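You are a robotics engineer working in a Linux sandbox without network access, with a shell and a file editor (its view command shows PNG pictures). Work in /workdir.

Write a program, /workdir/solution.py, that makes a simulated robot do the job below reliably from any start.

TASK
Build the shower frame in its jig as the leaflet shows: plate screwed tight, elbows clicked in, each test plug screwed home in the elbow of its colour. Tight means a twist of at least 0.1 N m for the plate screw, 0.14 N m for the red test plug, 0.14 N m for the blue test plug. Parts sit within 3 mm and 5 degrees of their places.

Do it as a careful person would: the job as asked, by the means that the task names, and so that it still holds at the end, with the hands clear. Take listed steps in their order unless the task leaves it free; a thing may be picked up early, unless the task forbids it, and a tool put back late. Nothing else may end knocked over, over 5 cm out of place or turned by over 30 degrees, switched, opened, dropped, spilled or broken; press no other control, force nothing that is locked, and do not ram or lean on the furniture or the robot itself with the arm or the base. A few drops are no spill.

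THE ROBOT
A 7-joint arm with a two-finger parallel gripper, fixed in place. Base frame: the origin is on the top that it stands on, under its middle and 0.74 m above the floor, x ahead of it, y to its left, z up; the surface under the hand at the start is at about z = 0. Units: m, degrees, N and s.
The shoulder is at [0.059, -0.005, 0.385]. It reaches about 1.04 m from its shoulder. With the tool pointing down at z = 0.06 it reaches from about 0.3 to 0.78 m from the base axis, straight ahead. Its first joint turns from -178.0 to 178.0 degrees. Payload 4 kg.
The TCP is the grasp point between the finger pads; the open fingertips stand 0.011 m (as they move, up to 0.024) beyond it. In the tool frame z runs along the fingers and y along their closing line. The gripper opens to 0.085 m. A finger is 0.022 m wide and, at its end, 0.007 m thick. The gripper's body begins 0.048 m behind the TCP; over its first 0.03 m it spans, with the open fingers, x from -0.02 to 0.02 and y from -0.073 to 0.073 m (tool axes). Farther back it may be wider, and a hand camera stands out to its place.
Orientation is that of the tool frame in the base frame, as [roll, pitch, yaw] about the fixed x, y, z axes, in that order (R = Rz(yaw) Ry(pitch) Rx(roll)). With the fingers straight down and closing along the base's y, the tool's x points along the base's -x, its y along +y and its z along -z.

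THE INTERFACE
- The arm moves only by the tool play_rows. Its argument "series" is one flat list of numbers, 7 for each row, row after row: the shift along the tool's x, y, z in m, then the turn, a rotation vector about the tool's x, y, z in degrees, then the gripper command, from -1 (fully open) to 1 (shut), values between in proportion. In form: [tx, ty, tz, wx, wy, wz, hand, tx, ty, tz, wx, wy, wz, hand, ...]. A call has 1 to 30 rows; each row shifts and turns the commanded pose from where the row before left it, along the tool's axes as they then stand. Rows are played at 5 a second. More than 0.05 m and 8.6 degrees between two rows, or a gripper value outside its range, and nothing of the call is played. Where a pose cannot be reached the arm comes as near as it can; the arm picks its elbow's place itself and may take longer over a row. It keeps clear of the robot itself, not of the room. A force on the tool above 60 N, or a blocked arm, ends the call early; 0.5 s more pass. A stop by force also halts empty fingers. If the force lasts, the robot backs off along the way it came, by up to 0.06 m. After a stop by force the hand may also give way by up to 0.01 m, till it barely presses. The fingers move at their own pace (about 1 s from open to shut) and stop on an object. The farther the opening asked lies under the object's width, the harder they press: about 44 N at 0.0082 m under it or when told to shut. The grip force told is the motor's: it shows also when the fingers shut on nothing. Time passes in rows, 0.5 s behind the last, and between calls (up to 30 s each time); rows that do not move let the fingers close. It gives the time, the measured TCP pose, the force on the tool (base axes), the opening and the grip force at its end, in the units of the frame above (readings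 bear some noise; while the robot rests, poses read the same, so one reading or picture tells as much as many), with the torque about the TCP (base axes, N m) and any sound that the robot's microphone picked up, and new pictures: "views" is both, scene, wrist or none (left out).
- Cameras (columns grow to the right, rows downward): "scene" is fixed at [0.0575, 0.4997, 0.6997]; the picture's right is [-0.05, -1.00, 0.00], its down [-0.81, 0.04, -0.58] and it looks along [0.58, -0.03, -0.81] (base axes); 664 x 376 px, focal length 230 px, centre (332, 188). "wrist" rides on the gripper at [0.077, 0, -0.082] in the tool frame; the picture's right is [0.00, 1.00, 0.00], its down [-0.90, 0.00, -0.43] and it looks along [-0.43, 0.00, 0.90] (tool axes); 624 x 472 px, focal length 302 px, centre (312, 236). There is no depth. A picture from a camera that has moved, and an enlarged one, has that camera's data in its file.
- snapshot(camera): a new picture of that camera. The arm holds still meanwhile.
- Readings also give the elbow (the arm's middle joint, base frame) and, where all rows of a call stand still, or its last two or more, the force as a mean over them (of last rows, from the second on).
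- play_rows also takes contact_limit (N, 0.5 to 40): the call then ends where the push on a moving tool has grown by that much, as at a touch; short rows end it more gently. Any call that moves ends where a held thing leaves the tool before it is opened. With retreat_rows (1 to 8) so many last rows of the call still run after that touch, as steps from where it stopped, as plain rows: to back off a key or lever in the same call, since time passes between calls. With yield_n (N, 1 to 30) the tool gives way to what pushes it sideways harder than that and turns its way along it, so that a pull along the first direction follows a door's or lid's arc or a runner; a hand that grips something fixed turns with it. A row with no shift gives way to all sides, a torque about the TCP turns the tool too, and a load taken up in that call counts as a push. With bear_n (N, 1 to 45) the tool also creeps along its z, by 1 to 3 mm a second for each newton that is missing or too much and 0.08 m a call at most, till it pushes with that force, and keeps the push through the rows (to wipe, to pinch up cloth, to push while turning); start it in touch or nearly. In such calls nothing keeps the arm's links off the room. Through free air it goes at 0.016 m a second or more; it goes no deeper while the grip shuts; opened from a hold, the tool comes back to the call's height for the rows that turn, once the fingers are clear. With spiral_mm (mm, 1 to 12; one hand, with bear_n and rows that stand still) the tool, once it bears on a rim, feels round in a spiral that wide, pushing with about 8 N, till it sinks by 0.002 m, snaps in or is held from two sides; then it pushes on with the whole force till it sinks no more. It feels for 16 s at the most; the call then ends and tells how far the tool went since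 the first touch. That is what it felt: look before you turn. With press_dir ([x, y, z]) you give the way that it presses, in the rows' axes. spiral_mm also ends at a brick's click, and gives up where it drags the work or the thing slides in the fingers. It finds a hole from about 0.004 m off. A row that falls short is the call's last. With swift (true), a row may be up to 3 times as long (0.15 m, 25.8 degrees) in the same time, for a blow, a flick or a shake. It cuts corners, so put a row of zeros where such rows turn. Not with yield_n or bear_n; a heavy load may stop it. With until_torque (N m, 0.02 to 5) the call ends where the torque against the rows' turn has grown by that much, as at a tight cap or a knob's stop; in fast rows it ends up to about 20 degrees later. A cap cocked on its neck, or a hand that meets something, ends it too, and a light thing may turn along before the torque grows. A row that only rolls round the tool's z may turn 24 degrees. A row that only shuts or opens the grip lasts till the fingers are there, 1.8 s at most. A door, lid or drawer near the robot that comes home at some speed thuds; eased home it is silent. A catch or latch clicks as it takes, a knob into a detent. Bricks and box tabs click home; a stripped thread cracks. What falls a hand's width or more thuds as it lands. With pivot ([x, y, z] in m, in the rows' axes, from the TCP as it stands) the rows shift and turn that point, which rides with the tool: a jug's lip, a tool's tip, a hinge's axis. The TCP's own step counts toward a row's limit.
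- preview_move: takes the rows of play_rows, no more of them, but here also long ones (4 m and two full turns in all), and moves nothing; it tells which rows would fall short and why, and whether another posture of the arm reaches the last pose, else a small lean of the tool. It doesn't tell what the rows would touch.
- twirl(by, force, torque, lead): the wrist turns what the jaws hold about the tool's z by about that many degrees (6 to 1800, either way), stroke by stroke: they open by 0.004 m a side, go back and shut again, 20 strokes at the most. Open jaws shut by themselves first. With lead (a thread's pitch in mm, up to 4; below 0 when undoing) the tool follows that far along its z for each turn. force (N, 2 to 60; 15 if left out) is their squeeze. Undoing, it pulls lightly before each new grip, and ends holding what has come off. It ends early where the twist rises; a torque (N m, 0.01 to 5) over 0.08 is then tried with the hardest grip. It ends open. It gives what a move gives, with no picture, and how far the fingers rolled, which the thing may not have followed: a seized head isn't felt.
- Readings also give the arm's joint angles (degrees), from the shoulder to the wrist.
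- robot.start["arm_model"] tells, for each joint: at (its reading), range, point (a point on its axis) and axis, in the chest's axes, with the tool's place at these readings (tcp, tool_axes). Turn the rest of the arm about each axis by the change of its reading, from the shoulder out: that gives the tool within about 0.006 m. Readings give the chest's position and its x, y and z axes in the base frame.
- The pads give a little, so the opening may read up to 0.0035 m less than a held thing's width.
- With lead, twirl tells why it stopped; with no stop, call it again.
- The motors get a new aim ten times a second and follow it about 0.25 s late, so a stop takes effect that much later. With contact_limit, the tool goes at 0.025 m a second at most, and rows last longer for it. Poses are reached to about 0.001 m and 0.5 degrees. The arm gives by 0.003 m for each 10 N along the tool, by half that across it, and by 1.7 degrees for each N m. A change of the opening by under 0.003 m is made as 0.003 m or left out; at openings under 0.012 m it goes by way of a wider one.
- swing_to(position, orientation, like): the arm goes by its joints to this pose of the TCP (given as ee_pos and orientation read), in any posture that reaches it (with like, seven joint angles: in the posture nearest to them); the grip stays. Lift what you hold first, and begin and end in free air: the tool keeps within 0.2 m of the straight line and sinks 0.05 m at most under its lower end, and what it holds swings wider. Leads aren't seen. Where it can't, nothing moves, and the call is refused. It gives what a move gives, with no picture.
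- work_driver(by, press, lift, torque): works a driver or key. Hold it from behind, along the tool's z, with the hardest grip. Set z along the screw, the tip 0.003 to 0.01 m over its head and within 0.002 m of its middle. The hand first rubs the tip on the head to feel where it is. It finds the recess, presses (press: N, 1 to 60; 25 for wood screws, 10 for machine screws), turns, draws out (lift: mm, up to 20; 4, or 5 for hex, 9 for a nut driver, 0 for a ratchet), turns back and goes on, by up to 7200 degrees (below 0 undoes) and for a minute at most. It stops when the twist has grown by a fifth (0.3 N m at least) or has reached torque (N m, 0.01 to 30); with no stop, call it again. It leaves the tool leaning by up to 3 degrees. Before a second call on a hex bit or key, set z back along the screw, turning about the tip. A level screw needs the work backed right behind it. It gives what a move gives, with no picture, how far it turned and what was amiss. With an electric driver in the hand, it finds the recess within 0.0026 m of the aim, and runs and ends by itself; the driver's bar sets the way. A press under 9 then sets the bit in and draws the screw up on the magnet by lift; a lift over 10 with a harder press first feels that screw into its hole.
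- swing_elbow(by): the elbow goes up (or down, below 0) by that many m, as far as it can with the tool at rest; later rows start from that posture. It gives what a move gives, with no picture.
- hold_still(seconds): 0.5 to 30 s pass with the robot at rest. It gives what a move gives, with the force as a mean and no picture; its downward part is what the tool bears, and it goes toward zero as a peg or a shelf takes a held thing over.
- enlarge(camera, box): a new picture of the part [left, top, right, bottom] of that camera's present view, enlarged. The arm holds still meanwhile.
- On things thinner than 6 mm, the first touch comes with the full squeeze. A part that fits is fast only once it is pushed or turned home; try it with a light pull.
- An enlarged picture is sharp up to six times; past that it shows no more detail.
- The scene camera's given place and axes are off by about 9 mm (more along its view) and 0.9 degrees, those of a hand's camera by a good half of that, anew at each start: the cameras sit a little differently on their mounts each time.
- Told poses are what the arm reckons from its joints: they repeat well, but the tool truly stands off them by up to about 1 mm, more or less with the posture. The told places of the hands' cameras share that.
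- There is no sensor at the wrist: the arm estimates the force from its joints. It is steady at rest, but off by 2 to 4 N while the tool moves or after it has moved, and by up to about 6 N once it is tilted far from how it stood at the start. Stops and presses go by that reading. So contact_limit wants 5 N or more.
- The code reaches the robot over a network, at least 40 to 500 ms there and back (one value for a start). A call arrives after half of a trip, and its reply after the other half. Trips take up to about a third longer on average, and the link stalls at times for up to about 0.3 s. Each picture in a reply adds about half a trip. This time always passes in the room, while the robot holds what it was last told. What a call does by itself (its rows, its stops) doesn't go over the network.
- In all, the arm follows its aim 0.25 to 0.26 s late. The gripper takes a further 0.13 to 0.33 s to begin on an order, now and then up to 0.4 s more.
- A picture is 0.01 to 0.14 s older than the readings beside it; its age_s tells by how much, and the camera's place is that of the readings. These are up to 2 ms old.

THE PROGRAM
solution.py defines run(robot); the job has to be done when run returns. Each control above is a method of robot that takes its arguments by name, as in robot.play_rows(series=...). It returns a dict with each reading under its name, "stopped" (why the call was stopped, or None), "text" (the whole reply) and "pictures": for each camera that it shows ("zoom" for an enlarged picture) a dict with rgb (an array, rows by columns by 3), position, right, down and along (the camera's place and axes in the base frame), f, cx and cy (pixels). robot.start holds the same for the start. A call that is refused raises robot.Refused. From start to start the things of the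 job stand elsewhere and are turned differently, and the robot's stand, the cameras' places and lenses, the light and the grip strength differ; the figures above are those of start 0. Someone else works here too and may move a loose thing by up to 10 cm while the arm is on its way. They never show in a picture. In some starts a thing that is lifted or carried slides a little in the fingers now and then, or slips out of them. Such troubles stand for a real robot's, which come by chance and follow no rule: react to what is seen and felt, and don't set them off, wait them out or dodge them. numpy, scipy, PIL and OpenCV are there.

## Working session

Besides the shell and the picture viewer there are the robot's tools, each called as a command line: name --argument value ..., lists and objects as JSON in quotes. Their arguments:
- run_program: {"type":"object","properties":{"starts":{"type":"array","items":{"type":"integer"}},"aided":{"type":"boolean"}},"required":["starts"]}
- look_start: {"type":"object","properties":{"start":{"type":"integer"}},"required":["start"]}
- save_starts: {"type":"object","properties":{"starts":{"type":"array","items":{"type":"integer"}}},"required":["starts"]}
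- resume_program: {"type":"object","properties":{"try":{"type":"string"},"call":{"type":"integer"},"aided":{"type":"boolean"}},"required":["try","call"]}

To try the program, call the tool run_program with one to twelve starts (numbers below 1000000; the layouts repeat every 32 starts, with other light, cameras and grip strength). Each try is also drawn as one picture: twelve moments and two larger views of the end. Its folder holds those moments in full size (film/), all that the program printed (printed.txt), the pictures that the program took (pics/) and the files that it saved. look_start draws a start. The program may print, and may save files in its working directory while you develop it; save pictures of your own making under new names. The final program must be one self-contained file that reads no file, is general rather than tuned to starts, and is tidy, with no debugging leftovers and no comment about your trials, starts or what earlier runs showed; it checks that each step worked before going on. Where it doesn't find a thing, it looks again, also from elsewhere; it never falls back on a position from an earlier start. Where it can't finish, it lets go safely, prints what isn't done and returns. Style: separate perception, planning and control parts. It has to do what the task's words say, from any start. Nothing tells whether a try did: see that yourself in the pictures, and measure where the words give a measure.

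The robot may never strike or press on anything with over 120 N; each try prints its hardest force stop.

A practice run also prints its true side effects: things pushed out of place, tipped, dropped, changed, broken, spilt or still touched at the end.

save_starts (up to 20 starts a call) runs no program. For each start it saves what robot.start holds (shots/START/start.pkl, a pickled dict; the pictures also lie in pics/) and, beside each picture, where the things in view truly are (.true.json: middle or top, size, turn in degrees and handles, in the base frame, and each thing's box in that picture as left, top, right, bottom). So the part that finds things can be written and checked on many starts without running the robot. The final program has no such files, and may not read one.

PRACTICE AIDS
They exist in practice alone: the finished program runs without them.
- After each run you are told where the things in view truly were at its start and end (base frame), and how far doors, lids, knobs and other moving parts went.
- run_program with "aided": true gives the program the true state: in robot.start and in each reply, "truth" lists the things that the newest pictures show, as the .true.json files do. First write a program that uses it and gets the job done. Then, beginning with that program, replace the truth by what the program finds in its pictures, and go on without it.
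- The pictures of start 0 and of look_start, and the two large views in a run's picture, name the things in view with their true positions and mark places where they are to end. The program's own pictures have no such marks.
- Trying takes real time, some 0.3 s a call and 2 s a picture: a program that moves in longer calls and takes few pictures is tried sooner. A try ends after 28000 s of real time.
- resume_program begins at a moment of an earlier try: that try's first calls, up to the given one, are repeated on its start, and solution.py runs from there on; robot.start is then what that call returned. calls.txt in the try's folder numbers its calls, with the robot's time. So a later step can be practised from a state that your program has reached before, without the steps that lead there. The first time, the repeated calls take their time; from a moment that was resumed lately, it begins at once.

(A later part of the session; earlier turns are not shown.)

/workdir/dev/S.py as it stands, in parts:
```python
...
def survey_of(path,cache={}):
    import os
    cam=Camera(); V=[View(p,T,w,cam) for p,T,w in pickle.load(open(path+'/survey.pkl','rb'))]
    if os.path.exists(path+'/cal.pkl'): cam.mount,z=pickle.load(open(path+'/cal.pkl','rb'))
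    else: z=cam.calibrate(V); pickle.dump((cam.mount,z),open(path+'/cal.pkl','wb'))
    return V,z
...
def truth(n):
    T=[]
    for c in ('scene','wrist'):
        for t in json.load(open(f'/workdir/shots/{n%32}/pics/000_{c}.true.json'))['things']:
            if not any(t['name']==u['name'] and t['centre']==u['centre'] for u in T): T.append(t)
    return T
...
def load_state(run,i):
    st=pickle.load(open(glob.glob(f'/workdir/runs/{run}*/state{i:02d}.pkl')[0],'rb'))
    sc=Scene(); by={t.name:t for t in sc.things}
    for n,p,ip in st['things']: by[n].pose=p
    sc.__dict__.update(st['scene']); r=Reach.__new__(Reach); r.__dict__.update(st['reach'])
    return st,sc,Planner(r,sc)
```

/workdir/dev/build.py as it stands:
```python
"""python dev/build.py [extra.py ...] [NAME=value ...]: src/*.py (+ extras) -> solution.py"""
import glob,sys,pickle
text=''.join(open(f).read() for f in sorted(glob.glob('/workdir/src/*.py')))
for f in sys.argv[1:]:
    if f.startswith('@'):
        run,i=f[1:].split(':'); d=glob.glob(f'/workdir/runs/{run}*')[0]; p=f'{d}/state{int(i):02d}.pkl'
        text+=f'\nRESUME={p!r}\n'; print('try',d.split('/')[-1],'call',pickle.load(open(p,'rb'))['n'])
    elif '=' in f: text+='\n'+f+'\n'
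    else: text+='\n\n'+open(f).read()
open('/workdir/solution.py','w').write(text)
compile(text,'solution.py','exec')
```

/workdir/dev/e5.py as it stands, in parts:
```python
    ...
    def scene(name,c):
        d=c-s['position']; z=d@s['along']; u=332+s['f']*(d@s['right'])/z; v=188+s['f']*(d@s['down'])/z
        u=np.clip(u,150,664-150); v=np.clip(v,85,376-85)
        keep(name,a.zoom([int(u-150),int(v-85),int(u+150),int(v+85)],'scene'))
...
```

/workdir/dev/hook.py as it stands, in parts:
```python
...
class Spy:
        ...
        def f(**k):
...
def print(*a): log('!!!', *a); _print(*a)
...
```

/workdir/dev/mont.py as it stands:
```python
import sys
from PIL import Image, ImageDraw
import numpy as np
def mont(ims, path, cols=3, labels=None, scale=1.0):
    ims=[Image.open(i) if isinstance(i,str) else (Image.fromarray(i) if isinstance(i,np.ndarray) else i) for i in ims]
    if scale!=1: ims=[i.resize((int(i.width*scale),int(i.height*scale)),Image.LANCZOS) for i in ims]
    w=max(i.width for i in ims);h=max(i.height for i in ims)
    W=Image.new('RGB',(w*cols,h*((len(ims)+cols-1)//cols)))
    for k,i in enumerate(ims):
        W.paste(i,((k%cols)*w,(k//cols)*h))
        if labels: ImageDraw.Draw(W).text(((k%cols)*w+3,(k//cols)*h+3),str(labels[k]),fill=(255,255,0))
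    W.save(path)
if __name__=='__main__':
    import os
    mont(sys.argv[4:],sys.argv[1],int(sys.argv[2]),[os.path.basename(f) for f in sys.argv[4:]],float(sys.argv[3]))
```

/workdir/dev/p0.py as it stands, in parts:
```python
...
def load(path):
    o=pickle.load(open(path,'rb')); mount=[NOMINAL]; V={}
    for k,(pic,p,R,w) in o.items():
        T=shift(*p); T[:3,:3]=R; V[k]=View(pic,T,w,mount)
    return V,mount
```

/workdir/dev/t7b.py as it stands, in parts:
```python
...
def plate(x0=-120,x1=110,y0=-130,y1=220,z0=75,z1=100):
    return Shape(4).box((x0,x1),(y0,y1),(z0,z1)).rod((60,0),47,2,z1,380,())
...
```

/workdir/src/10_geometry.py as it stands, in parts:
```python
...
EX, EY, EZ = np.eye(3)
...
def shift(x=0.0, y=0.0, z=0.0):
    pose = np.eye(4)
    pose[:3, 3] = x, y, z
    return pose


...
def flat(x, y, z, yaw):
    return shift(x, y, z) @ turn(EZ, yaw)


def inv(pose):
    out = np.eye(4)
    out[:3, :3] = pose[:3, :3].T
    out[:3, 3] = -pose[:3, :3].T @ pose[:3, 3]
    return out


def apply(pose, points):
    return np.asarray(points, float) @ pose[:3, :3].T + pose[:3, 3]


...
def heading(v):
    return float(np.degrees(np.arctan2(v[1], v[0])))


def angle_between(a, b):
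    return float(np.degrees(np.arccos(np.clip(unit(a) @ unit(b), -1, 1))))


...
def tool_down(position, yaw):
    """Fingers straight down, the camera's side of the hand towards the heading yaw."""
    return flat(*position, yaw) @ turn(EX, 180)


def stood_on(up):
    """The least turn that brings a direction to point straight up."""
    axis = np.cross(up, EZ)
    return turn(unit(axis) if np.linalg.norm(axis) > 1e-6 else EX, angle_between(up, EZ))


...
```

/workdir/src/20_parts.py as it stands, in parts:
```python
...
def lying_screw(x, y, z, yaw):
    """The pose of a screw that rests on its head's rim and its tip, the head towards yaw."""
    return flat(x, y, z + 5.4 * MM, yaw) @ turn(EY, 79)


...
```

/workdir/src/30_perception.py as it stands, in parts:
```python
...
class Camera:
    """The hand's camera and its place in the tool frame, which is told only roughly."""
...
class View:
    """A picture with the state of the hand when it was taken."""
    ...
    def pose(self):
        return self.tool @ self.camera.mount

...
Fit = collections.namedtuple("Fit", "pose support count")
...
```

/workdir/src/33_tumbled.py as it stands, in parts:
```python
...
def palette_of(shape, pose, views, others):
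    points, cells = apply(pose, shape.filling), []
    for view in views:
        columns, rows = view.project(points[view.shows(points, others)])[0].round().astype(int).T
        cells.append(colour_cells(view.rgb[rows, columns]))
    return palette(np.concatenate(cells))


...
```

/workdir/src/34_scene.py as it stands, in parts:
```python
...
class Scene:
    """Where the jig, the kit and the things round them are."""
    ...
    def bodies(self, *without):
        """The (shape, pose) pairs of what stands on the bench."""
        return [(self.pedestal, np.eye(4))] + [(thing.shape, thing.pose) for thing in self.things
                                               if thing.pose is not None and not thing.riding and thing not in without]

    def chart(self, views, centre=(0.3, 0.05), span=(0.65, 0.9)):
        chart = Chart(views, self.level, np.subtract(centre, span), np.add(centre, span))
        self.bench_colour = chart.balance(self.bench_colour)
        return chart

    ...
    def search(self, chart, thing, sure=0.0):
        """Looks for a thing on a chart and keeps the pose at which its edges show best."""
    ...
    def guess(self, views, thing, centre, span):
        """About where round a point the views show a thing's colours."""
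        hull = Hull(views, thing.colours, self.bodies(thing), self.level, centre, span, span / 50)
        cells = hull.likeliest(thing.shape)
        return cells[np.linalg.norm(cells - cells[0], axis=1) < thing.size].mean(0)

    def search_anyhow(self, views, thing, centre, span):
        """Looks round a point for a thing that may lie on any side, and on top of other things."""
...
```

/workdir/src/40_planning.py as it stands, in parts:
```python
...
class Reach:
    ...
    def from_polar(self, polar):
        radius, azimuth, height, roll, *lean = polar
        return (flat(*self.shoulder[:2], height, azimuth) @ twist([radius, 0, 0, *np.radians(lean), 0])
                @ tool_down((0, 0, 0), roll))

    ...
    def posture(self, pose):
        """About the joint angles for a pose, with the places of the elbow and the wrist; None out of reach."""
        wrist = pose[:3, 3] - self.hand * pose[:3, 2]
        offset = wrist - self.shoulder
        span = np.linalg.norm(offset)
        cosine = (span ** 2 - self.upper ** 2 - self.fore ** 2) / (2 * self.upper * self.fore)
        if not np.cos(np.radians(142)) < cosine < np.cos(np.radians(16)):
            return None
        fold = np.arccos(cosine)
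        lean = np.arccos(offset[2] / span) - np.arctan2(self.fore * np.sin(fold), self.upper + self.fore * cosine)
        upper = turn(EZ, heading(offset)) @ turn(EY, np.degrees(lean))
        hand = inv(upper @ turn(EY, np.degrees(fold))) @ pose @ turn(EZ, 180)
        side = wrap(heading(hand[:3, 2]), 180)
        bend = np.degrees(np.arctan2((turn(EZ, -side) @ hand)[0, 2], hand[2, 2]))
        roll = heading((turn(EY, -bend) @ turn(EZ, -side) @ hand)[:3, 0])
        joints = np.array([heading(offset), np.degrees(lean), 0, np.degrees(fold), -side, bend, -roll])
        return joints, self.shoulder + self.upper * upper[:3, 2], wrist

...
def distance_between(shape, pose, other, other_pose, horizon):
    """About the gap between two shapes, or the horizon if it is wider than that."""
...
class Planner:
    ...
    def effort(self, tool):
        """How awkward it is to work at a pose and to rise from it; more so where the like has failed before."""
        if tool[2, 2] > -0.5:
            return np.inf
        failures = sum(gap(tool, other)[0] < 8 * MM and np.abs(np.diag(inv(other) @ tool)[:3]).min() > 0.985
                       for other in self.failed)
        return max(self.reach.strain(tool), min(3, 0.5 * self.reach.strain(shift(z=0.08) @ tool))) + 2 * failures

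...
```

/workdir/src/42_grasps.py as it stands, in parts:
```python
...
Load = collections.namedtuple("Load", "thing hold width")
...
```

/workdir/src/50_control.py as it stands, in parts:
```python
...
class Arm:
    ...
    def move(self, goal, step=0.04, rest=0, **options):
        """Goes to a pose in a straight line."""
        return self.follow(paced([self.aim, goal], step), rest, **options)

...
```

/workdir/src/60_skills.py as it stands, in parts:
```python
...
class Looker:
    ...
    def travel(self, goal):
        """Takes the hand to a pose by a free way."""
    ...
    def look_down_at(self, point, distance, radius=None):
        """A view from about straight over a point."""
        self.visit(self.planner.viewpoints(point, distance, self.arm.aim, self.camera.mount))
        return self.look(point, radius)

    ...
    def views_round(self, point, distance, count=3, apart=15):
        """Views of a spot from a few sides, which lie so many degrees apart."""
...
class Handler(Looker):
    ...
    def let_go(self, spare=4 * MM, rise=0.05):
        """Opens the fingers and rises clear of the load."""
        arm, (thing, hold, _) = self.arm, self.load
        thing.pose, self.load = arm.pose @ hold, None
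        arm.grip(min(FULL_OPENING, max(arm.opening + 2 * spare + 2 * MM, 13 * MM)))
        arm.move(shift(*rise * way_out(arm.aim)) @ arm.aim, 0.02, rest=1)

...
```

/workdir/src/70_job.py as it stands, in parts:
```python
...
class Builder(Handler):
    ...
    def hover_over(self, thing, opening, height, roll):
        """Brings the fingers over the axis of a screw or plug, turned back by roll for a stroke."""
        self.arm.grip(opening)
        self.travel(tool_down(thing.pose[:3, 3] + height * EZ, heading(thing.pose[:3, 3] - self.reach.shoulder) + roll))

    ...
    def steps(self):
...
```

```bash
cd /workdir/dev && ls ../runs | tail -14 | tr '\n' ' '; cat > fake.py <<'E'
# kinematic fake robot with perfect perception, to exercise the planner and the flow of steps
from S import *
import traceback
class FakeArm(Arm):
    def __init__(s, pose, reach, b):
        s.order, s.heard, s.aim, s.pose, s.opening, s.stopped, s.reach, s.b = -1.0, [], pose, pose, 0.085, None, reach, b
        s.rows = 0; s.robot = type('R', (), dict(Refused=KeyError)); s.upd(); s.worst = (1, None)
    def upd(s):
        p = s.reach.posture(s.pose)
        if p is None: raise RuntimeError('out of reach')
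        s.reply = {'elbow': p[1], 'joint angles': p[0], 'text': ''}
    def follow(s, poses, rest=0, wary=True, **o):
        for p in poses: s.aim = s.pose = p; s.upd(); s.rows += 1
        return True
    def grip(s, w): s.opening = w
    def picture(s, box=None): return s.b.first_picture
class Fake(Builder):
    def __init__(s, sc, pl, st):
        s.scene, s.planner, s.reach = sc, pl, pl.reach; s.camera = Camera(); s.camera.mount = st['mount']
        s.arm = FakeArm(pl.reach.from_polar([0.36, 0, 0.36, 0, 0, 0]), pl.reach, s); s.first_picture = st['lens']; s.load = None; s.notes = []
    def look(s, *a): return type('V', (), dict(pose=s.arm.pose @ s.camera.mount))
    def refit(s, *a, **k): return True
    def weigh_up(s, v): pass
    def check_load(s): pass
    def hunt(s, t):
        s.views_round(t.middle, 0.36, 4); s.views_round(t.middle, 0.19 + 0.45 * t.size, 5, 28); t.lost = False
        s.notes.append('hunt')
    def lift(s, thing, grasp, height):
        s.arm.opening = grasp.width; s.load = Load(thing, inv(s.arm.pose) @ thing.pose, grasp.width); s.arm.move(shift(z=height) @ s.arm.aim)
        s.notes.append(f'lift c{grasp.cost:.1f} e{s.planner.effort(s.arm.pose):.1f}')
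    def lower(s, seat, entry, *a, **k):
        s.arm.move(seat @ inv(s.load.hold)); return seat
    def set_down(s, spot):
        t = s.load.thing; s.travel(shift(z=0.02) @ spot @ inv(s.load.hold)); s.arm.move(spot @ inv(s.load.hold)); s.let_go(); s.notes.append(f'down t{angle_between(t.pose[:3,2],EZ):.0f}')
        if t not in s.scene.screws:
            ups = [EZ, EY, -EY, -EZ, EX, -EX]; up = max(ups, key=lambda u: t.pose[2, :3] @ u)
            R = stood_on(t.pose[:3, :3] @ up) @ t.pose; R[:3, 3] = t.pose[:3, 3]; R[2, 3] += s.scene.level - apply(R, t.shape.probes)[:, 2].min(); t.pose = R
    def square_plate(s): s.look_down_at(s.scene.plate.middle, 0.22)
    def tighten_screw(s, t): s.hover_over(t, 0.015, 0.04, 110)
    def click_in(s, c, top):
        e = s.scene.elbows[c]; s.arm.grip(0.019); s.travel(tool_down(e.pose[:3, 3] + (top + 0.036) * EZ, heading(e.pose[:3, 3] - s.reach.shoulder))); return True
    def tighten_plug(s, c):
        for r in (-40, 139): s.hover_over(s.scene.plugs[c], 0.0135, 0.07, r)
import S
_fit = S.fit
def nofit(shape, pose, *a, **k): return Fit(pose, 1, 100)
def play(b, first=1, last=99, say=True):
    S.fit = nofit; ok = True
    for i, (name, step) in enumerate(b.steps()):
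        if i < first or i > last: continue
        t = time.process_time(); b.notes = []; r0 = b.arm.rows
        try: step()
        except Exception as e:
            print('  FAIL', i, name, repr(e), [f.name for f in traceback.extract_tb(e.__traceback__)][1:], b.notes); ok = False; break
        if say or len(b.notes) > 2 or time.process_time() - t > 12: print('  ', i, name, f'cpu{time.process_time() - t:.0f} rows{b.arm.rows - r0}', b.notes)
    S.fit = _fit
    return ok
E
cat > t18.py <<'E'
from fake import *
for run in sys.argv[1:]:
    st,sc,pl=load_state(run,1); print(run)
    T=truth(int(run.split('start')[1])); scr=[t for t in T if 'screw' in t['name'] and 'driver' not in t['name'] and 'block' not in t['name']]
    for s,t in zip(sc.screws,scr): s.pose=lying_screw(*t['centre'][:2],sc.level,t['yaw'])
    if any(t.pose is None for t in sc.things): print([t.name for t in sc.things if t.pose is None], [t['name'] for t in T]); continue
    play(Fake(sc,pl,st),say=run==sys.argv[1])
E
python t18.py 033_start100 033_start102 2>&1 | tail -40; grep -h -o "[a-z ]*screw[a-z 0-9]* \[[^;]*;" ../runs/033_start104/log.txt | head -5
```

```text
031_start0 032_start0 033_start100 033_start101 033_start102 033_start103 033_start104 033_start105 033_start106 033_start107 033_start108 033_start109 033_start110 033_start111 033_start100
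['second plate screw'] ['housed stud', 'housed stud', 'drilled noggin', 'clip noggin', 'mixer plate', 'plate screw', 'red elbow tail', 'red test plug', 'blue elbow tail', 'blue test plug']
033_start102
 orange screwdriver [0.266, -0.314, 0.015] 14.0 t0;
 plate screw [0.453, 0.03, 0.004] -8.0 t79;
 plate screw [0.543, -0.098, 0.004] -116.0 t79;
 plate screw [0.453, 0.03, 0.004] -8.0 t79;
 plate screw [0.453, 0.03, 0.004] -8.0 t79;
```

```bash
cd /workdir/dev && python - <<'E'
from S import *
import os
print(sorted(int(d) for d in os.listdir('../shots')))
for n in range(32):
    T=truth(n); print(n,[(np.round(np.array(t['centre'][:2])*1e3).astype(int).tolist(),t['yaw']) for t in T if t['name']=='plate screw'],[t['centre'][1] for t in T if 'jig' in t['name']],len(T))
E
ls ../runs/033_start100 | grep -v fit | tr '\n' ' '
```

```text
[0, 1, 2, 3, 4, 5, 6, 7, 8, 9, 10, 11, 12, 13, 14, 15, 16, 17, 18, 19, 20, 21, 22, 23, 24, 25, 26, 27, 28, 29, 30, 31]
0 [([569, -85], -20.0), ([429, -133], -22.0)] [] 12
1 [([476, -81], 70.0), ([480, -157], 123.0)] [] 13
2 [([748, 39], -133.0), ([654, -70], 126.0)] [] 13
3 [([454, -42], 110.0)] [] 11
4 [([513, 81], -117.0)] [] 10
5 [([468, 108], 69.0)] [] 11
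6 [([488, 67], -137.0), ([436, -8], -107.0)] [] 12
7 [([417, -40], -42.0)] [] 11
8 [([453, 30], -8.0), ([543, -98], -116.0)] [] 12
9 [([452, 82], -44.0), ([460, -51], -43.0)] [] 13
10 [] [] 10
11 [] [] 10
12 [([518, -181], 176.0)] [] 11
13 [([382, -256], -46.0), ([350, -93], -45.0)] [] 12
14 [([419, -69], 105.0), ([476, 97], -117.0)] [] 13
15 [([370, -326], 81.0), ([396, -167], 10.0)] [] 12
16 [([463, 151], 17.0)] [] 10
17 [] [] 10
18 [([438, -143], -11.0), ([521, -36], -82.0)] [] 12
19 [([384, -145], -41.0), ([578, -256], 28.0)] [] 12
20 [([472, -77], 24.0), ([550, -40], -144.0)] [] 12
21 [] [] 10
22 [([449, 1], -53.0), ([540, -198], 17.0)] [] 12
23 [] [] 10
24 [([512, -222], 47.0), ([508, -261], 159.0)] [] 12
25 [([435, 28], -1.0)] [] 11
26 [([587, -288], -13.0), ([515, -187], 3.0)] [] 12
27 [([441, 77], -152.0), ([401, -106], -152.0)] [] 12
28 [([367, -210], -45.0), ([403, -106], -42.0)] [] 12
29 [([509, 6], 101.0), ([484, -99], -74.0)] [] 12
30 [] [] 10
31 [([466, -39], 72.0)] [] 11
calls.txt film film.png hunt01.pkl hunt02.pkl hunt03.pkl hunt04.pkl log.txt pics printed.txt solution.py state01.pkl state02.pkl state03.pkl state04.pkl state05.pkl state06.pkl state99.pkl survey.pkl 
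```

```bash
cd /workdir/dev && cat > t18.py <<'E'
from fake import *
rng=np.random.default_rng(0)
def random_spot(sc,thing,rest,gap_=0.012):
    while True:
        p=flat(*(sc.jig.pose[:2,3]+rng.uniform((-0.05,-0.5),(0.36,0.5))),sc.level,rng.uniform(0,360))@rest
        if 0.3<np.hypot(*p[:2,3])<0.7 and all(distance_between(thing.shape,p,*b,0.05)>gap_ for b in sc.bodies(thing)): return p
if __name__=='__main__':
  for run in sys.argv[1:]:
    st,sc,pl=load_state(run,1); print(run)
    T=truth(int(run.split('start')[1])); scr=[t for t in T if t['name']=='plate screw']
    for s,t in zip(sc.screws,scr): s.pose=lying_screw(*t['centre'][:2],sc.level,t['yaw'])
    for s in sc.screws:
        if s.pose is None: s.pose=random_spot(sc,s,lying_screw(0,0,0,0))
    if any(t.pose is None for t in sc.things): print([t.name for t in sc.things if t.pose is None]); continue
    play(Fake(sc,pl,st),say=run=='033_start100')
E
(python t18.py 033_start100 033_start102 033_start101 033_start103 033_start111 > /tmp/o1 2>&1 &  python t18.py 033_start104 033_start105 033_start106 033_start107 >/tmp/o2 2>&1; wait); cat /tmp/o1 /tmp/o2 | cut -c1-250
```

```text
033_start100
   1 right stud in the jig cpu1 rows124 ['lift c0.5 e1.6']
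   2 left stud in the jig cpu1 rows102 ['lift c0.0 e0.0']
   3 drilled noggin on the studs cpu1 rows114 ['lift c0.0 e0.0']
   4 clip noggin on the studs cpu1 rows116 ['lift c0.5 e0.0']
   5 mixer plate on the drilled noggin cpu3 rows88 ['lift c1.0 e0.0']
   6 first plate screw in its insert cpu16 rows229 ['lift c1.5 e0.0', 'down t79', 'lift c0.0 e0.1', 'lift c0.0 e0.0']
   7 second plate screw in its insert cpu11 rows250 ['lift c0.6 e0.0', 'down t79', 'lift c0.0 e1.0', 'lift c0.0 e0.0']
   8 mixer plate square cpu0 rows5 []
   9 first plate screw tight cpu0 rows20 []
   10 second plate screw tight cpu0 rows4 []
   11 red elbow clicked in cpu2 rows128 ['lift c0.5 e0.0']
   12 blue elbow clicked in cpu2 rows119 ['lift c0.5 e0.0']
   13 red test plug in its elbow cpu1 rows71 ['lift c0.0 e0.0']
   14 red test plug tight cpu0 rows17 []
   15 blue test plug in its elbow cpu1 rows77 ['lift c0.0 e0.0']
   16 blue test plug tight cpu0 rows21 []
   17 inspection of the frame cpu0 rows30 []
033_start102
033_start101
   7 second plate screw in its insert cpu10 rows253 ['lift c0.0 e0.0', 'down t79', 'lift c0.0 e0.5', 'lift c0.0 e0.0']
033_start103
   6 first plate screw in its insert cpu9 rows242 ['lift c0.0 e0.0', 'down t79', 'lift c0.0 e0.5', 'lift c0.0 e0.0']
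033_start111
   7 second plate screw in its insert cpu10 rows240 ['lift c0.0 e0.0', 'down t79', 'lift c0.0 e0.5', 'lift c0.0 e0.0']
033_start104
   6 first plate screw in its insert cpu14 rows232 ['lift c0.7 e0.0', 'down t79', 'lift c0.0 e0.5', 'lift c0.0 e0.0']
   7 second plate screw in its insert cpu10 rows222 ['lift c0.0 e0.1', 'down t79', 'lift c0.0 e0.5', 'lift c0.0 e0.0']
033_start105
   7 second plate screw in its insert cpu11 rows263 ['lift c0.0 e0.0', 'down t79', 'lift c0.0 e0.5', 'lift c0.0 e0.0']
033_start106
   6 first plate screw in its insert cpu9 rows252 ['lift c0.0 e0.0', 'down t79', 'lift c0.0 e0.7', 'lift c0.0 e0.0']
   7 second plate screw in its insert cpu10 rows220 ['lift c0.6 e0.0', 'down t79', 'lift c0.0 e0.4', 'lift c0.0 e0.0']
033_start107
   6 first plate screw in its insert cpu10 rows232 ['lift c0.0 e0.0', 'down t79', 'lift c0.0 e0.5', 'lift c0.0 e0.0']
   7 second plate screw in its insert cpu12 rows226 ['lift c0.0 e0.0', 'down t79', 'lift c0.0 e0.1', 'lift c0.0 e0.0']
```

```bash
cd /workdir/dev && cat > t19.py <<'E'
from S import *
for run in ('033_start103','033_start105','033_start107'):
    V0,z=survey_of('/workdir/runs/'+run); st,sc0,pl=load_state(run,1)
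    for f in sorted(glob.glob(f'/workdir/runs/{run}/hunt*.pkl')):
        name,pose,vs,mount,poses,level,bc,tr=pickle.load(open(f,'rb'))
        if 'screw' in name: continue
        cam=Camera(); cam.mount=mount; V=[View(p,T,w,cam) for p,T,w in vs]
        sc=Scene(); sc.level,sc.bench_colour=level,bc; by={t.name:t for t in sc.things}
        for n,p in poses.items(): by[n].pose=p
        th=by[name]; t0={t.name:t for t in sc0.things}[name]
        th.colours=palette_of(t0.shape,t0.pose,V0,sc0.bodies(t0)); th.pose=None
        print(run,name,len(V),[(t['name'],t['centre'],t['yaw'],t['tilt']) for t in tr if t['name'].split()[-1] in name or 'tail' in t['name'] and 'elbow' in name])
        c=pose[:2,3] if pose is not None else np.array([.4,0])
        t=time.time(); ok=sc.search(sc.chart(V,c,(.35,.35)),th,0.68); print(' search',ok,ok and th.middle*1e3,round(time.time()-t)); th.pose=None
        t=time.time(); g=sc.guess(V,th,c,0.25); print(' guess',g*1e3,round(time.time()-t))
        old=sc.search; sc.search=lambda *a:False
        t=time.time(); ok=sc.search_anyhow(V,th,g[:2],0.06+0.6*th.size); print(' anyhow',ok,ok and (th.middle*1e3,heading(th.pose[:3,0]),angle_between(th.pose[:3,2],EZ)),round(time.time()-t))
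E
python t19.py 2>&1 | cut -c1-250
```

```text
033_start103 red elbow 4 [('red elbow tail', [0.209, -0.199, 0.02], -89.0, 0), ('blue elbow tail', [0.275, -0.126, 0.02], -90.0, 0)]
 search True [ 208.94 -198.48   19.62] 0
 guess [ 213.05 -199.7    23.76] 2
 anyhow True (array([ 208.94, -198.53,   19.67]), -179.06939073958776, 0.6936793321815169) 42
033_start105 drilled noggin 4 [('drilled noggin', [0.257, 0.595, 0.016], 8.0, 0), ('clip noggin', [0.23, 0.488, 0.029], -5.0, 0)]
 search True [256.81 595.1   16.46] 1
 guess [257.71 595.11  33.78] 3
 anyhow True (array([256.85, 595.11,  16.91]), 8.303502946321988, 0.02748592204247818) 40
033_start107 blue elbow 4 [('red elbow tail', [0.275, 0.24, 0.101], -90.0, 0), ('blue elbow tail', [0.266, -0.149, 0.02], -88.0, 0)]
 search False False 0
 guess [ 303.63 -161.43   22.57] 3
 anyhow True (array([ 266.08, -149.2 ,   20.38]), -178.17800720662794, 0.4160127886304244) 41
033_start107 blue test plug 8 [('red test plug', [0.359, 0.245, 0.131], -1.0, 13), ('blue test plug', [0.469, -0.219, 0.019], 104.0, 0)]
 search False False 2
 guess [ 470.61 -218.34   22.93] 3
 anyhow True (array([ 469.23, -218.44,   17.91]), -76.17856450952445, 0.878261905550237) 59
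```

```bash
cd /workdir && python dev/build.py dev/hook.py
```

```text
(no output)
```

run_program --starts '[112,113,114,115,116,117,118,119,120,121,122,123]' --aided true

```text
start 112: the program ran to its end; ended at 1719 s after 750 calls; force stops 0; side effects: none; picture: runs/034_start112/film.png
truly, at the start (base frame, m): housed stud middle [0.283, 0.704, 0.032], turned -172.0 degrees; housed stud middle [0.266, -0.036, 0.032], turned 4.0 degrees; drilled noggin middle [0.377, 0.557, 0.016], turned -173.0 degrees; clip noggin middle [0.261, 0.448, 0.029], turned -174.0 degrees; mixer plate middle [0.475, 0.284, 0.01], turned -95.0 degrees; plate screw middle [0.463, 0.151, 0.004], turned 17.0 degrees; red elbow tail middle [0.326, -0.164, 0.02], turned 92.0 degrees; red test plug middle [0.44, -0.091, 0.019], turned 158.0 degrees; blue elbow tail middle [0.241, -0.104, 0.02], turned -92.0 degrees; blue test plug middle [0.45, -0.231, 0.019], turned -166.0 degrees; leaflet middle [0.626, 0.173, 0.133], turned -90.0 degrees
truly, at the end (base frame, m): housed stud middle [0.296, 0.351, 0.047], turned -180.0 degrees; housed stud middle [0.295, 0.081, 0.047], turned 0.0 degrees; drilled noggin middle [0.356, 0.216, 0.062], turned -90.0 degrees; clip noggin middle [0.236, 0.216, 0.075], turned -90.0 degrees; mixer plate middle [0.355, 0.215, 0.088], turned -92.0 degrees; plate screw middle [0.356, 0.241, 0.075], turned 34.0 degrees; red elbow tail middle [0.277, 0.291, 0.101], turned -90.0 degrees; red test plug middle [0.358, 0.29, 0.129], turned 149.0 degrees; plate screw middle [0.356, 0.191, 0.075], turned 65.0 degrees; blue elbow tail middle [0.272, 0.141, 0.101], turned -91.0 degrees; blue test plug middle [0.353, 0.14, 0.129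], turned -180.0 degrees; leaflet middle [0.626, 0.173, 0.133], turned -90.0 degrees
BUILT

start 113: the program ran to its end; ended at 1796 s after 794 calls; force stops 0; side effects: none; picture: runs/034_start113/film.png
truly, at the start (base frame, m): housed stud middle [0.392, 0.673, 0.032], turned 41.0 degrees; housed stud middle [0.29, -0.075, 0.032], turned 3.0 degrees; drilled noggin middle [0.4, 0.526, 0.016], turned -1.0 degrees; clip noggin middle [0.32, 0.413, 0.029], turned -4.0 degrees; mixer plate middle [0.467, 0.22, 0.01], turned -85.0 degrees; plate screw middle [0.574, -0.086, 0.004], turned -21.0 degrees; red elbow tail middle [0.262, -0.219, 0.02], turned -93.0 degrees; red test plug middle [0.438, -0.218, 0.019], turned -159.0 degrees; plate screw middle [0.498, -0.034, 0.004], turned -152.0 degrees; blue elbow tail middle [0.249, -0.14, 0.02], turned -90.0 degrees; blue test plug middle [0.448, -0.058, 0.019], turned -69.0 degrees; leaflet middle [0.634, 0.165, 0.133], turned -90.0 degrees
truly, at the end (base frame, m): housed stud middle [0.295, 0.3, 0.047], turned 0.0 degrees; housed stud middle [0.295, 0.031, 0.047], turned 0.0 degrees; drilled noggin middle [0.355, 0.166, 0.062], turned 90.0 degrees; clip noggin middle [0.235, 0.166, 0.075], turned 90.0 degrees; mixer plate middle [0.355, 0.165, 0.088], turned -90.0 degrees; plate screw middle [0.355, 0.191, 0.075], turned 35.0 degrees; red elbow tail middle [0.274, 0.241, 0.101], turned -90.0 degrees; red test plug middle [0.355, 0.24, 0.129], turned 179.0 degrees; plate screw middle [0.355, 0.141, 0.075], turned 51.0 degrees; blue elbow tail middle [0.274, 0.091, 0.101], turned -90.0 degrees; blue test plug middle [0.355, 0.09, 0.129], turned 0.0 degrees; leaflet middle [0.634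, 0.165, 0.133], turned -90.0 degrees
drilled noggin on the studs: the drilled noggin has left the fingers
BUILT

start 114: the program ran to its end; ended at 1634 s after 759 calls; force stops 0; side effects: none; picture: runs/034_start114/film.png
truly, at the start (base frame, m): housed stud middle [0.146, 0.693, 0.032], turned -171.0 degrees; housed stud middle [0.257, -0.001, 0.032], turned -7.0 degrees; drilled noggin middle [0.244, 0.573, 0.016], turned 15.0 degrees; clip noggin middle [0.307, 0.439, 0.029], turned 7.0 degrees; mixer plate middle [0.494, 0.25, 0.01], turned -89.0 degrees; plate screw middle [0.438, -0.143, 0.004], turned -11.0 degrees; red elbow tail middle [0.575, -0.159, 0.02], turned 178.0 degrees; red test plug middle [0.51, -0.108, 0.019], turned -119.0 degrees; plate screw middle [0.521, -0.036, 0.004], turned -82.0 degrees; blue elbow tail middle [0.261, -0.124, 0.02], turned -66.0 degrees; blue test plug middle [0.449, -0.012, 0.019], turned -109.0 degrees; leaflet middle [0.634, 0.215, 0.133], turned -90.0 degrees
truly, at the end (base frame, m): housed stud middle [0.296, 0.35, 0.047], turned 180.0 degrees; housed stud middle [0.296, 0.08, 0.047], turned 0.0 degrees; drilled noggin middle [0.356, 0.214, 0.062], turned 90.0 degrees; clip noggin middle [0.236, 0.215, 0.075], turned 90.0 degrees; mixer plate middle [0.356, 0.215, 0.088], turned -91.0 degrees; plate screw middle [0.356, 0.239, 0.075], turned 31.0 degrees; red elbow tail middle [0.276, 0.29, 0.101], turned -91.0 degrees; red test plug middle [0.357, 0.29, 0.129], turned 177.0 degrees; plate screw middle [0.356, 0.189, 0.075], turned 61.0 degrees; blue elbow tail middle [0.274, 0.14, 0.101], turned -90.0 degrees; blue test plug middle [0.355, 0.14, 0.129], turned 179.0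 degrees; leaflet middle [0.634, 0.215, 0.133], turned -90.0 degrees
right stud in the jig: the second stud stays 24 mm over its seat
BUILT

start 115: the program ran to its end; ended at 1890 s after 714 calls; force stops 0; side effects: none; picture: runs/034_start115/film.png
truly, at the start (base frame, m): housed stud middle [0.33, 0.56, 0.032], turned 142.0 degrees; housed stud middle [0.233, -0.186, 0.032], turned 3.0 degrees; drilled noggin middle [0.399, 0.403, 0.016], turned -7.0 degrees; clip noggin middle [0.342, 0.303, 0.029], turned -5.0 degrees; mixer plate middle [0.488, 0.139, 0.01], turned -88.0 degrees; plate screw middle [0.384, -0.145, 0.004], turned -41.0 degrees; red elbow tail middle [0.202, -0.301, 0.02], turned -91.0 degrees; red test plug middle [0.468, -0.4, 0.019], turned -130.0 degrees; plate screw middle [0.578, -0.256, 0.004], turned 28.0 degrees; blue elbow tail middle [0.269, -0.245, 0.02], turned -90.0 degrees; blue test plug middle [0.496, -0.195, 0.019], turned -132.0 degrees; leaflet middle [0.634, 0.065, 0.133], turned -90.0 degrees
truly, at the end (base frame, m): housed stud middle [0.295, 0.201, 0.047], turned 0.0 degrees; housed stud middle [0.295, -0.069, 0.047], turned 0.0 degrees; drilled noggin middle [0.355, 0.066, 0.062], turned 90.0 degrees; clip noggin middle [0.235, 0.066, 0.075], turned -90.0 degrees; mixer plate middle [0.356, 0.066, 0.088], turned -89.0 degrees; plate screw middle [0.355, 0.041, 0.075], turned -53.0 degrees; red elbow tail middle [0.274, 0.141, 0.101], turned -90.0 degrees; red test plug middle [0.355, 0.141, 0.129], turned -61.0 degrees; plate screw middle [0.355, 0.091, 0.075], turned -85.0 degrees; blue elbow tail middle [0.276, -0.009, 0.101], turned -90.0 degrees; blue test plug middle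 [0.357, -0.009, 0.129], turned -180.0 degrees; leaflet middle [0.634, 0.065, 0.133], turned -90.0 degrees
BUILT

start 116: the program ran to its end; ended at 874 s after 296 calls; force stops 0; side effects: none; picture: runs/034_start116/film.png
truly, at the start (base frame, m): housed stud middle [0.298, 0.662, 0.032], turned 44.0 degrees; housed stud middle [0.264, -0.074, 0.032], turned -5.0 degrees; drilled noggin middle [0.302, 0.503, 0.016], turned -180.0 degrees; clip noggin middle [0.297, 0.403, 0.029], turned -1.0 degrees; mixer plate middle [0.459, 0.226, 0.01], turned -89.0 degrees; plate screw middle [0.472, -0.077, 0.004], turned 24.0 degrees; red elbow tail middle [0.242, -0.202, 0.02], turned -92.0 degrees; red test plug middle [0.482, -0.157, 0.019], turned 88.0 degrees; plate screw middle [0.55, -0.04, 0.004], turned -144.0 degrees; blue elbow tail middle [0.269, -0.145, 0.02], turned -90.0 degrees; blue test plug middle [0.483, -0.217, 0.019], turned -50.0 degrees; leaflet middle [0.625, 0.214, 0.133], turned -87.0 degrees
truly, at the end (base frame, m): housed stud middle [0.296, 0.301, 0.047], turned 0.0 degrees; housed stud middle [0.296, 0.031, 0.047], turned 0.0 degrees; drilled noggin middle [0.356, 0.166, 0.062], turned -90.0 degrees; clip noggin middle [0.236, 0.165, 0.075], turned 90.0 degrees; mixer plate middle [0.357, 0.166, 0.088], turned -90.0 degrees; red elbow tail middle [0.242, -0.202, 0.02], turned -92.0 degrees; red test plug middle [0.482, -0.157, 0.019], turned 88.0 degrees; blue elbow tail middle [0.269, -0.145, 0.02], turned -90.0 degrees; blue test plug middle [0.483, -0.217, 0.019], turned -50.0 degrees; leaflet middle [0.625, 0.214, 0.133], turned -87.0 degrees
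mixer plate on the drilled noggin: the mixer plate doesn't sit in its place
mixer plate on the drilled noggin: can't find the mixer plate
mixer plate on the drilled noggin: can't find the mixer plate
mixer plate on the drilled noggin: can't find the mixer plate
UnboundLocalError: cannot access local variable 'frame' where it is not associated with a value

start 117: the program did not end by itself; ended at 53 s after 28 calls; force stops 0; side effects: none; picture: runs/034_start117/film.png
truly, at the start (base frame, m): housed stud middle [0.594, 0.326, 0.032], turned -17.0 degrees; housed stud middle [0.216, -0.261, 0.032], turned -39.0 degrees; drilled noggin middle [0.58, 0.184, 0.016], turned -45.0 degrees; clip noggin middle [0.458, 0.197, 0.029], turned -42.0 degrees; mixer plate middle [0.497, -0.087, 0.01], turned -129.0 degrees; red elbow tail middle [-0.001, -0.243, 0.02], turned -135.0 degrees; red test plug middle [0.186, -0.36, 0.019], turned 105.0 degrees; plate screw middle [0.171, -0.418, 0.004], turned -175.0 degrees; blue elbow tail middle [0.083, -0.247, 0.02], turned -133.0 degrees; blue test plug middle [0.298, -0.253, 0.019], turned -37.0 degrees; leaflet middle [0.561, -0.264, 0.133], turned -135.0 degrees
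truly, at the end (base frame, m): housed stud middle [0.594, 0.326, 0.032], turned -17.0 degrees; housed stud middle [0.216, -0.261, 0.032], turned -39.0 degrees; drilled noggin middle [0.58, 0.184, 0.016], turned -45.0 degrees; clip noggin middle [0.458, 0.197, 0.029], turned -42.0 degrees; mixer plate middle [0.497, -0.087, 0.01], turned -129.0 degrees; red elbow tail middle [-0.001, -0.243, 0.02], turned -135.0 degrees; red test plug middle [0.186, -0.36, 0.019], turned 105.0 degrees; plate screw middle [0.171, -0.418, 0.004], turned -175.0 degrees; blue elbow tail middle [0.083, -0.247, 0.02], turned -133.0 degrees; blue test plug middle [0.298, -0.253, 0.019], turned -37.0 degrees

start 118: the program ran to its end; ended at 262 s after 100 calls; force stops 0; side effects: none; picture: runs/034_start118/film.png
truly, at the start (base frame, m): housed stud middle [0.255, 0.508, 0.032], turned -1.0 degrees; housed stud middle [0.26, -0.167, 0.032], turned 7.0 degrees; drilled noggin middle [0.409, 0.371, 0.016], turned 9.0 degrees; clip noggin middle [0.247, 0.281, 0.029], turned 0.0 degrees; mixer plate middle [0.493, 0.132, 0.01], turned -89.0 degrees; plate screw middle [0.449, 0.001, 0.004], turned -53.0 degrees; red elbow tail middle [0.458, -0.362, 0.02], turned -180.0 degrees; red test plug middle [0.633, -0.233, 0.019], turned 53.0 degrees; plate screw middle [0.54, -0.198, 0.004], turned 17.0 degrees; blue elbow tail middle [0.281, -0.272, 0.02], turned -69.0 degrees; blue test plug middle [0.421, -0.198, 0.019], turned -16.0 degrees; leaflet middle [0.634, 0.065, 0.133], turned -90.0 degrees
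truly, at the end (base frame, m): housed stud middle [0.296, 0.201, 0.047], turned 0.0 degrees; housed stud middle [0.296, -0.069, 0.047], turned 0.0 degrees; drilled noggin middle [0.356, 0.066, 0.062], turned 90.0 degrees; clip noggin middle [0.247, 0.281, 0.029], turned 0.0 degrees; mixer plate middle [0.493, 0.132, 0.01], turned -89.0 degrees; plate screw middle [0.449, 0.001, 0.004], turned -53.0 degrees; red elbow tail middle [0.458, -0.362, 0.02], turned -180.0 degrees; red test plug middle [0.633, -0.233, 0.019], turned 53.0 degrees; blue elbow tail middle [0.281, -0.272, 0.02], turned -69.0 degrees; blue test plug middle [0.421, -0.198, 0.019], turned -16.0 degrees; leaflet middle [0.634, 0.065, 0.133], turned -90.0 degrees
UnboundLocalError: cannot access local variable 'frame' where it is not associated with a value

start 119: the program did not end by itself; ended at 199 s after 97 calls; force stops 0; side effects: none; picture: runs/034_start119/film.png
truly, at the start (base frame, m): housed stud middle [0.328, 0.612, 0.032], turned -109.0 degrees; housed stud middle [0.257, -0.125, 0.032], turned -1.0 degrees; drilled noggin middle [0.338, 0.444, 0.016], turned 1.0 degrees; clip noggin middle [0.294, 0.341, 0.029], turned 11.0 degrees; mixer plate middle [0.48, 0.152, 0.01], turned -89.0 degrees; red elbow tail middle [0.183, -0.269, 0.02], turned 96.0 degrees; red test plug middle [0.427, -0.083, 0.019], turned -160.0 degrees; plate screw middle [0.48, -0.145, 0.004], turned 14.0 degrees; blue elbow tail middle [0.305, -0.193, 0.02], turned -83.0 degrees; blue test plug middle [0.525, -0.18, 0.019], turned 81.0 degrees; leaflet middle [0.634, 0.115, 0.133], turned -90.0 degrees
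truly, at the end (base frame, m): housed stud middle [0.155, 0.649, 0.019], turned -109.0 degrees; housed stud middle [0.296, -0.019, 0.047], turned 0.0 degrees; drilled noggin middle [0.338, 0.444, 0.016], turned 1.0 degrees; clip noggin middle [0.294, 0.341, 0.029], turned 11.0 degrees; mixer plate middle [0.48, 0.152, 0.01], turned -89.0 degrees; red elbow tail middle [0.183, -0.269, 0.02], turned 96.0 degrees; red test plug middle [0.427, -0.083, 0.019], turned -160.0 degrees; blue elbow tail middle [0.305, -0.193, 0.02], turned -83.0 degrees; blue test plug middle [0.525, -0.18, 0.019], turned 81.0 degrees
left stud in the jig: the first stud has left the fingers

start 120: the program ran to its end; ended at 295 s after 102 calls; force stops 0; side effects: none; picture: runs/034_start120/film.png
truly, at the start (base frame, m): housed stud middle [0.117, 0.359, 0.032], turned 94.0 degrees; housed stud middle [0.179, -0.271, 0.032], turned 3.0 degrees; drilled noggin middle [0.345, 0.309, 0.016], turned -7.0 degrees; clip noggin middle [0.269, 0.183, 0.029], turned -4.0 degrees; mixer plate middle [0.463, 0.006, 0.01], turned -86.0 degrees; plate screw middle [0.512, -0.222, 0.004], turned 47.0 degrees; red elbow tail middle [0.239, -0.417, 0.02], turned -93.0 degrees; red test plug middle [0.443, -0.28, 0.019], turned -61.0 degrees; plate screw middle [0.508, -0.261, 0.004], turned 159.0 degrees; blue elbow tail middle [0.287, -0.332, 0.02], turned -90.0 degrees; blue test plug middle [0.48, -0.346, 0.019], turned 44.0 degrees; orange screwdriver middle [0.42, -0.517, 0.015], turned -3.0 degrees
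truly, at the end (base frame, m): housed stud middle [0.296, 0.101, 0.047], turned 0.0 degrees; housed stud middle [0.296, -0.169, 0.047], turned 0.0 degrees; drilled noggin middle [0.357, -0.034, 0.062], turned -90.0 degrees; clip noggin middle [0.269, 0.183, 0.029], turned -4.0 degrees; mixer plate middle [0.463, 0.006, 0.01], turned -86.0 degrees; plate screw middle [0.512, -0.222, 0.004], turned 47.0 degrees; red elbow tail middle [0.239, -0.417, 0.02], turned -93.0 degrees; red test plug middle [0.443, -0.28, 0.019], turned -61.0 degrees; plate screw middle [0.508, -0.261, 0.004], turned 159.0 degrees; blue elbow tail middle [0.287, -0.332, 0.02], turned -90.0 degrees; blue test plug middle [0.48, -0.346, 0.019], turned 44.0 degrees; leaflet middle [0.635, -0.005, 0.133], turned -90.0 degrees
UnboundLocalError: cannot access local variable 'frame' where it is not associated with a value

start 121: the program did not end by itself; ended at 37 s after 25 calls; force stops 0; side effects: none; picture: runs/034_start121/film.png
truly, at the start (base frame, m): housed stud middle [0.391, 0.689, 0.032], turned -123.0 degrees; housed stud middle [0.246, -0.01, 0.032], turned 0.0 degrees; drilled noggin middle [0.289, 0.538, 0.016], turned 1.0 degrees; clip noggin middle [0.167, 0.44, 0.029], turned -3.0 degrees; mixer plate middle [0.482, 0.336, 0.01], turned -95.0 degrees; red elbow tail middle [0.309, -0.169, 0.02], turned -88.0 degrees; red test plug middle [0.565, -0.067, 0.019], turned 81.0 degrees; blue elbow tail middle [0.268, -0.089, 0.02], turned -84.0 degrees; blue test plug middle [0.582, -0.185, 0.019], turned 16.0 degrees
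truly, at the end (base frame, m): housed stud middle [0.391, 0.689, 0.032], turned -123.0 degrees; housed stud middle [0.246, -0.01, 0.032], turned 0.0 degrees; drilled noggin middle [0.289, 0.538, 0.016], turned 1.0 degrees; clip noggin middle [0.167, 0.44, 0.029], turned -3.0 degrees; mixer plate middle [0.482, 0.336, 0.01], turned -95.0 degrees; red elbow tail middle [0.309, -0.169, 0.02], turned -88.0 degrees; red test plug middle [0.565, -0.067, 0.019], turned 81.0 degrees; blue elbow tail middle [0.268, -0.089, 0.02], turned -84.0 degrees; blue test plug middle [0.582, -0.185, 0.019], turned 16.0 degrees

start 122: the program did not end by itself; ended at 56 s after 27 calls; force stops 0; side effects: none; picture: runs/034_start122/film.png
truly, at the start (base frame, m): housed stud middle [0.239, 0.38, 0.032], turned 9.0 degrees; housed stud middle [0.198, -0.271, 0.032], turned -10.0 degrees; drilled noggin middle [0.405, 0.283, 0.016], turned -2.0 degrees; clip noggin middle [0.289, 0.19, 0.029], turned 3.0 degrees; mixer plate middle [0.46, 0.033, 0.01], turned -84.0 degrees; plate screw middle [0.587, -0.288, 0.004], turned -13.0 degrees; red elbow tail middle [0.232, -0.417, 0.02], turned -99.0 degrees; red test plug middle [0.423, -0.296, 0.019], turned -16.0 degrees; plate screw middle [0.515, -0.187, 0.004], turned 3.0 degrees; blue elbow tail middle [0.286, -0.345, 0.02], turned -91.0 degrees; blue test plug middle [0.444, -0.39, 0.019], turned 80.0 degrees; orange screwdriver middle [0.269, -0.509, 0.015], turned 8.0 degrees
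truly, at the end (base frame, m): housed stud middle [0.239, 0.38, 0.032], turned 9.0 degrees; housed stud middle [0.198, -0.271, 0.032], turned -10.0 degrees; drilled noggin middle [0.405, 0.283, 0.016], turned -2.0 degrees; clip noggin middle [0.289, 0.19, 0.029], turned 3.0 degrees; mixer plate middle [0.46, 0.033, 0.01], turned -84.0 degrees; red elbow tail middle [0.232, -0.417, 0.02], turned -99.0 degrees; red test plug middle [0.423, -0.296, 0.019], turned -16.0 degrees; blue elbow tail middle [0.286, -0.345, 0.02], turned -91.0 degrees; blue test plug middle [0.444, -0.39, 0.019], turned 80.0 degrees

start 123: the program did not end by itself; ended at 39 s after 25 calls; force stops 0; side effects: none; picture: runs/034_start123/film.png
truly, at the start (base frame, m): housed stud middle [0.199, 0.714, 0.032], turned -114.0 degrees; housed stud middle [0.294, -0.004, 0.032], turned -2.0 degrees; drilled noggin middle [0.241, 0.56, 0.016], turned -1.0 degrees; clip noggin middle [0.222, 0.427, 0.029], turned 8.0 degrees; mixer plate middle [0.477, 0.261, 0.01], turned -93.0 degrees; plate screw middle [0.441, 0.077, 0.004], turned -152.0 degrees; red elbow tail middle [0.279, -0.154, 0.02], turned -104.0 degrees; red test plug middle [0.283, -0.071, 0.019], turned 168.0 degrees; blue elbow tail middle [0.513, -0.25, 0.02], turned 80.0 degrees; blue test plug middle [0.444, -0.164, 0.019], turned 125.0 degrees; leaflet middle [0.631, 0.21, 0.133], turned -90.0 degrees
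truly, at the end (base frame, m): housed stud middle [0.199, 0.714, 0.032], turned -114.0 degrees; housed stud middle [0.294, -0.004, 0.032], turned -2.0 degrees; drilled noggin middle [0.241, 0.56, 0.016], turned -1.0 degrees; clip noggin middle [0.222, 0.427, 0.029], turned 8.0 degrees; mixer plate middle [0.477, 0.261, 0.01], turned -93.0 degrees; red elbow tail middle [0.279, -0.154, 0.02], turned -104.0 degrees; blue test plug middle [0.444, -0.164, 0.019], turned 125.0 degrees
```

```bash
cd /workdir; for s in 117 119 121 122 123; do echo == $s; tail -n 3 runs/034_start$s/log.txt | cut -c1-200; cat runs/034_start$s/printed.txt | tail -3; tail -n 2 runs/034_start$s/calls.txt | cut -c1-200; ls -la --time-style=full-iso runs/034_start$s/log.txt | cut -c24-; done; dmesg 2>/dev/null | tail -5; free -m; cat /sys/fs/cgroup/memory.max /sys/fs/cgroup/memory.events /sys/fs/cgroup/memory.peak 2>/dev/null; df -h /workdir | tail -1; du -sh runs
```

```text
== 117
  #23 play_rows 9  t45.5 [376.9, -169.8, 359.5] [-169.7, -18.0, -119.6] F[-2.3, 0.5, 0.1] T[-0.1, -0.34, 0.4] w85.0 g0 q[-2, 6, 10, 113, 23, 58, -118] ez0.80
  #25 play_rows 9  t48.7 [419.4, 14.9, 360.0] [-170.1, -7.9, -88.2] F[-1.2, -2.2, -0.1] T[0.27, -0.21, 0.22] w85.0 g0 q[8, 4, -2, 113, 11, 55, -104] ez0.81
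  #27 play_rows 9  t51.9 [361.1, 195.5, 359.5] [-170.0, -8.2, -57.7] F[-1.1, -0.6, 0.0] T[0.08, -0.1, 0.15] w85.0 g0 q[25, 5, -17, 113, 14, 55, -106] ez0.80
27 51.9 s play_rows
28 52.3 s snapshot
t 2417 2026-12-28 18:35:33.132822794 +0000 runs/034_start117/log.txt
== 119
  #94 play_rows 17  t194.1 [237.1, 639.5, 216.2] [-158.9, 11.5, 53.3] F[-0.8, 1.0, -0.5] T[-0.03, -0.01, 0.06] w85.2 g0 q[58, 66, -22, 36, -3, 84, -17] ez0.56
  #96 play_rows 14  t198.7 [82.4, 659.6, 212.9] [159.2, 11.8, 108.7] F[-0.9, -0.2, -0.2] T[0.05, -0.18, -0.03] w85.2 g0 q[96, 65, -9, 37, 30, 87, 7] ez0.56
  search_anyhow hunt02 [0.16 0.65] 0.192
left stud in the jig: the first stud has left the fingers
96 198.7 s play_rows
97 199.3 s snapshot
t 13205 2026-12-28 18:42:25.176837854 +0000 runs/034_start119/log.txt
== 121
  #20 play_rows 9  t31.4 [404.6, 103.8, 359.6] [-169.6, -18.0, -75.0] F[0.4, 0.2, -0.6] T[0.02, 0.03, 0.01] w85.1 g0 q[62, 6, 32, 114, 20, 57, -114] ez0.80
  #22 play_rows 9  t34.0 [303.9, 265.0, 359.2] [-170.1, -8.1, -43.3] F[-0.3, -0.2, -0.4] T[-0.03, 0.19, 0.09] w85.1 g0 q[71, 4, 17, 113, 10, 54, -102] ez0.81
  #24 play_rows 9  t36.6 [134.3, 351.9, 359.6] [-169.9, -8.0, -12.5] F[0.9, 0.6, 0.0] T[0.04, 0.53, 0.15] w85.1 g0 q[86, 4, 0, 113, 11, 55, -104] ez0.80
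24 36.6 s play_rows
25 36.7 s snapshot
t 2061 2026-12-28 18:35:34.812822855 +0000 runs/034_start121/log.txt
== 122
  #22 play_rows 9  t49.2 [404.8, 104.2, 359.6] [-169.6, -18.0, -74.9] F[0.8, -1.7, -0.6] T[0.19, 0.09, 0.02] w85.1 g0 q[14, 8, -23, 112, 27, 60, -123] ez0.80
  #24 play_rows 9  t52.5 [303.5, 264.9, 360.2] [-169.8, -8.1, -43.1] F[2.3, -0.4, -0.4] T[0.15, 0.27, 0.06] w85.1 g0 q[23, 6, -35, 112, 16, 55, -108] ez0.80
  #26 play_rows 9  t55.8 [135.2, 352.7, 360.1] [-169.9, -7.8, -12.9] F[2.3, -1.1, -0.4] T[0.06, 0.31, 0.19] w85.1 g0 q[42, 8, -48, 112, 18, 56, -111] ez0.80
26 55.8 s play_rows
27 56.1 s snapshot
t 2406 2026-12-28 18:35:32.784822781 +0000 runs/034_start122/log.txt
== 123
  #20 play_rows 9  t33.3 [404.1, 103.7, 360.0] [-169.9, -18.1, -74.9] F[0.6, -0.1, 1.2] T[0.12, 0.06, 0.01] w85.1 g0 q[60, 6, 29, 113, 20, 57, -115] ez0.80
  #22 play_rows 9  t36.0 [303.5, 264.8, 359.7] [-169.7, -8.0, -43.2] F[0.5, -0.3, 1.2] T[-0.07, 0.05, 0.11] w85.1 g0 q[69, 4, 15, 114, 10, 54, -102] ez0.81
  #24 play_rows 9  t38.8 [134.5, 351.5, 359.7] [-170.0, -7.8, -12.7] F[2.2, 0.0, 1.1] T[0.14, 0.41, 0.16] w85.1 g0 q[84, 4, -2, 113, 11, 55, -104] ez0.81
24 38.8 s play_rows
25 38.9 s snapshot
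t 2044 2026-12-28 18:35:22.332822399 +0000 runs/034_start123/log.txt
               total        used        free      shared  buff/cache   available
Mem:            3984         373        2884          13         958        3611
Swap:              0           0           0
/dev/vda        252G  9.2G   72G  12% /
7.8G	runs
```

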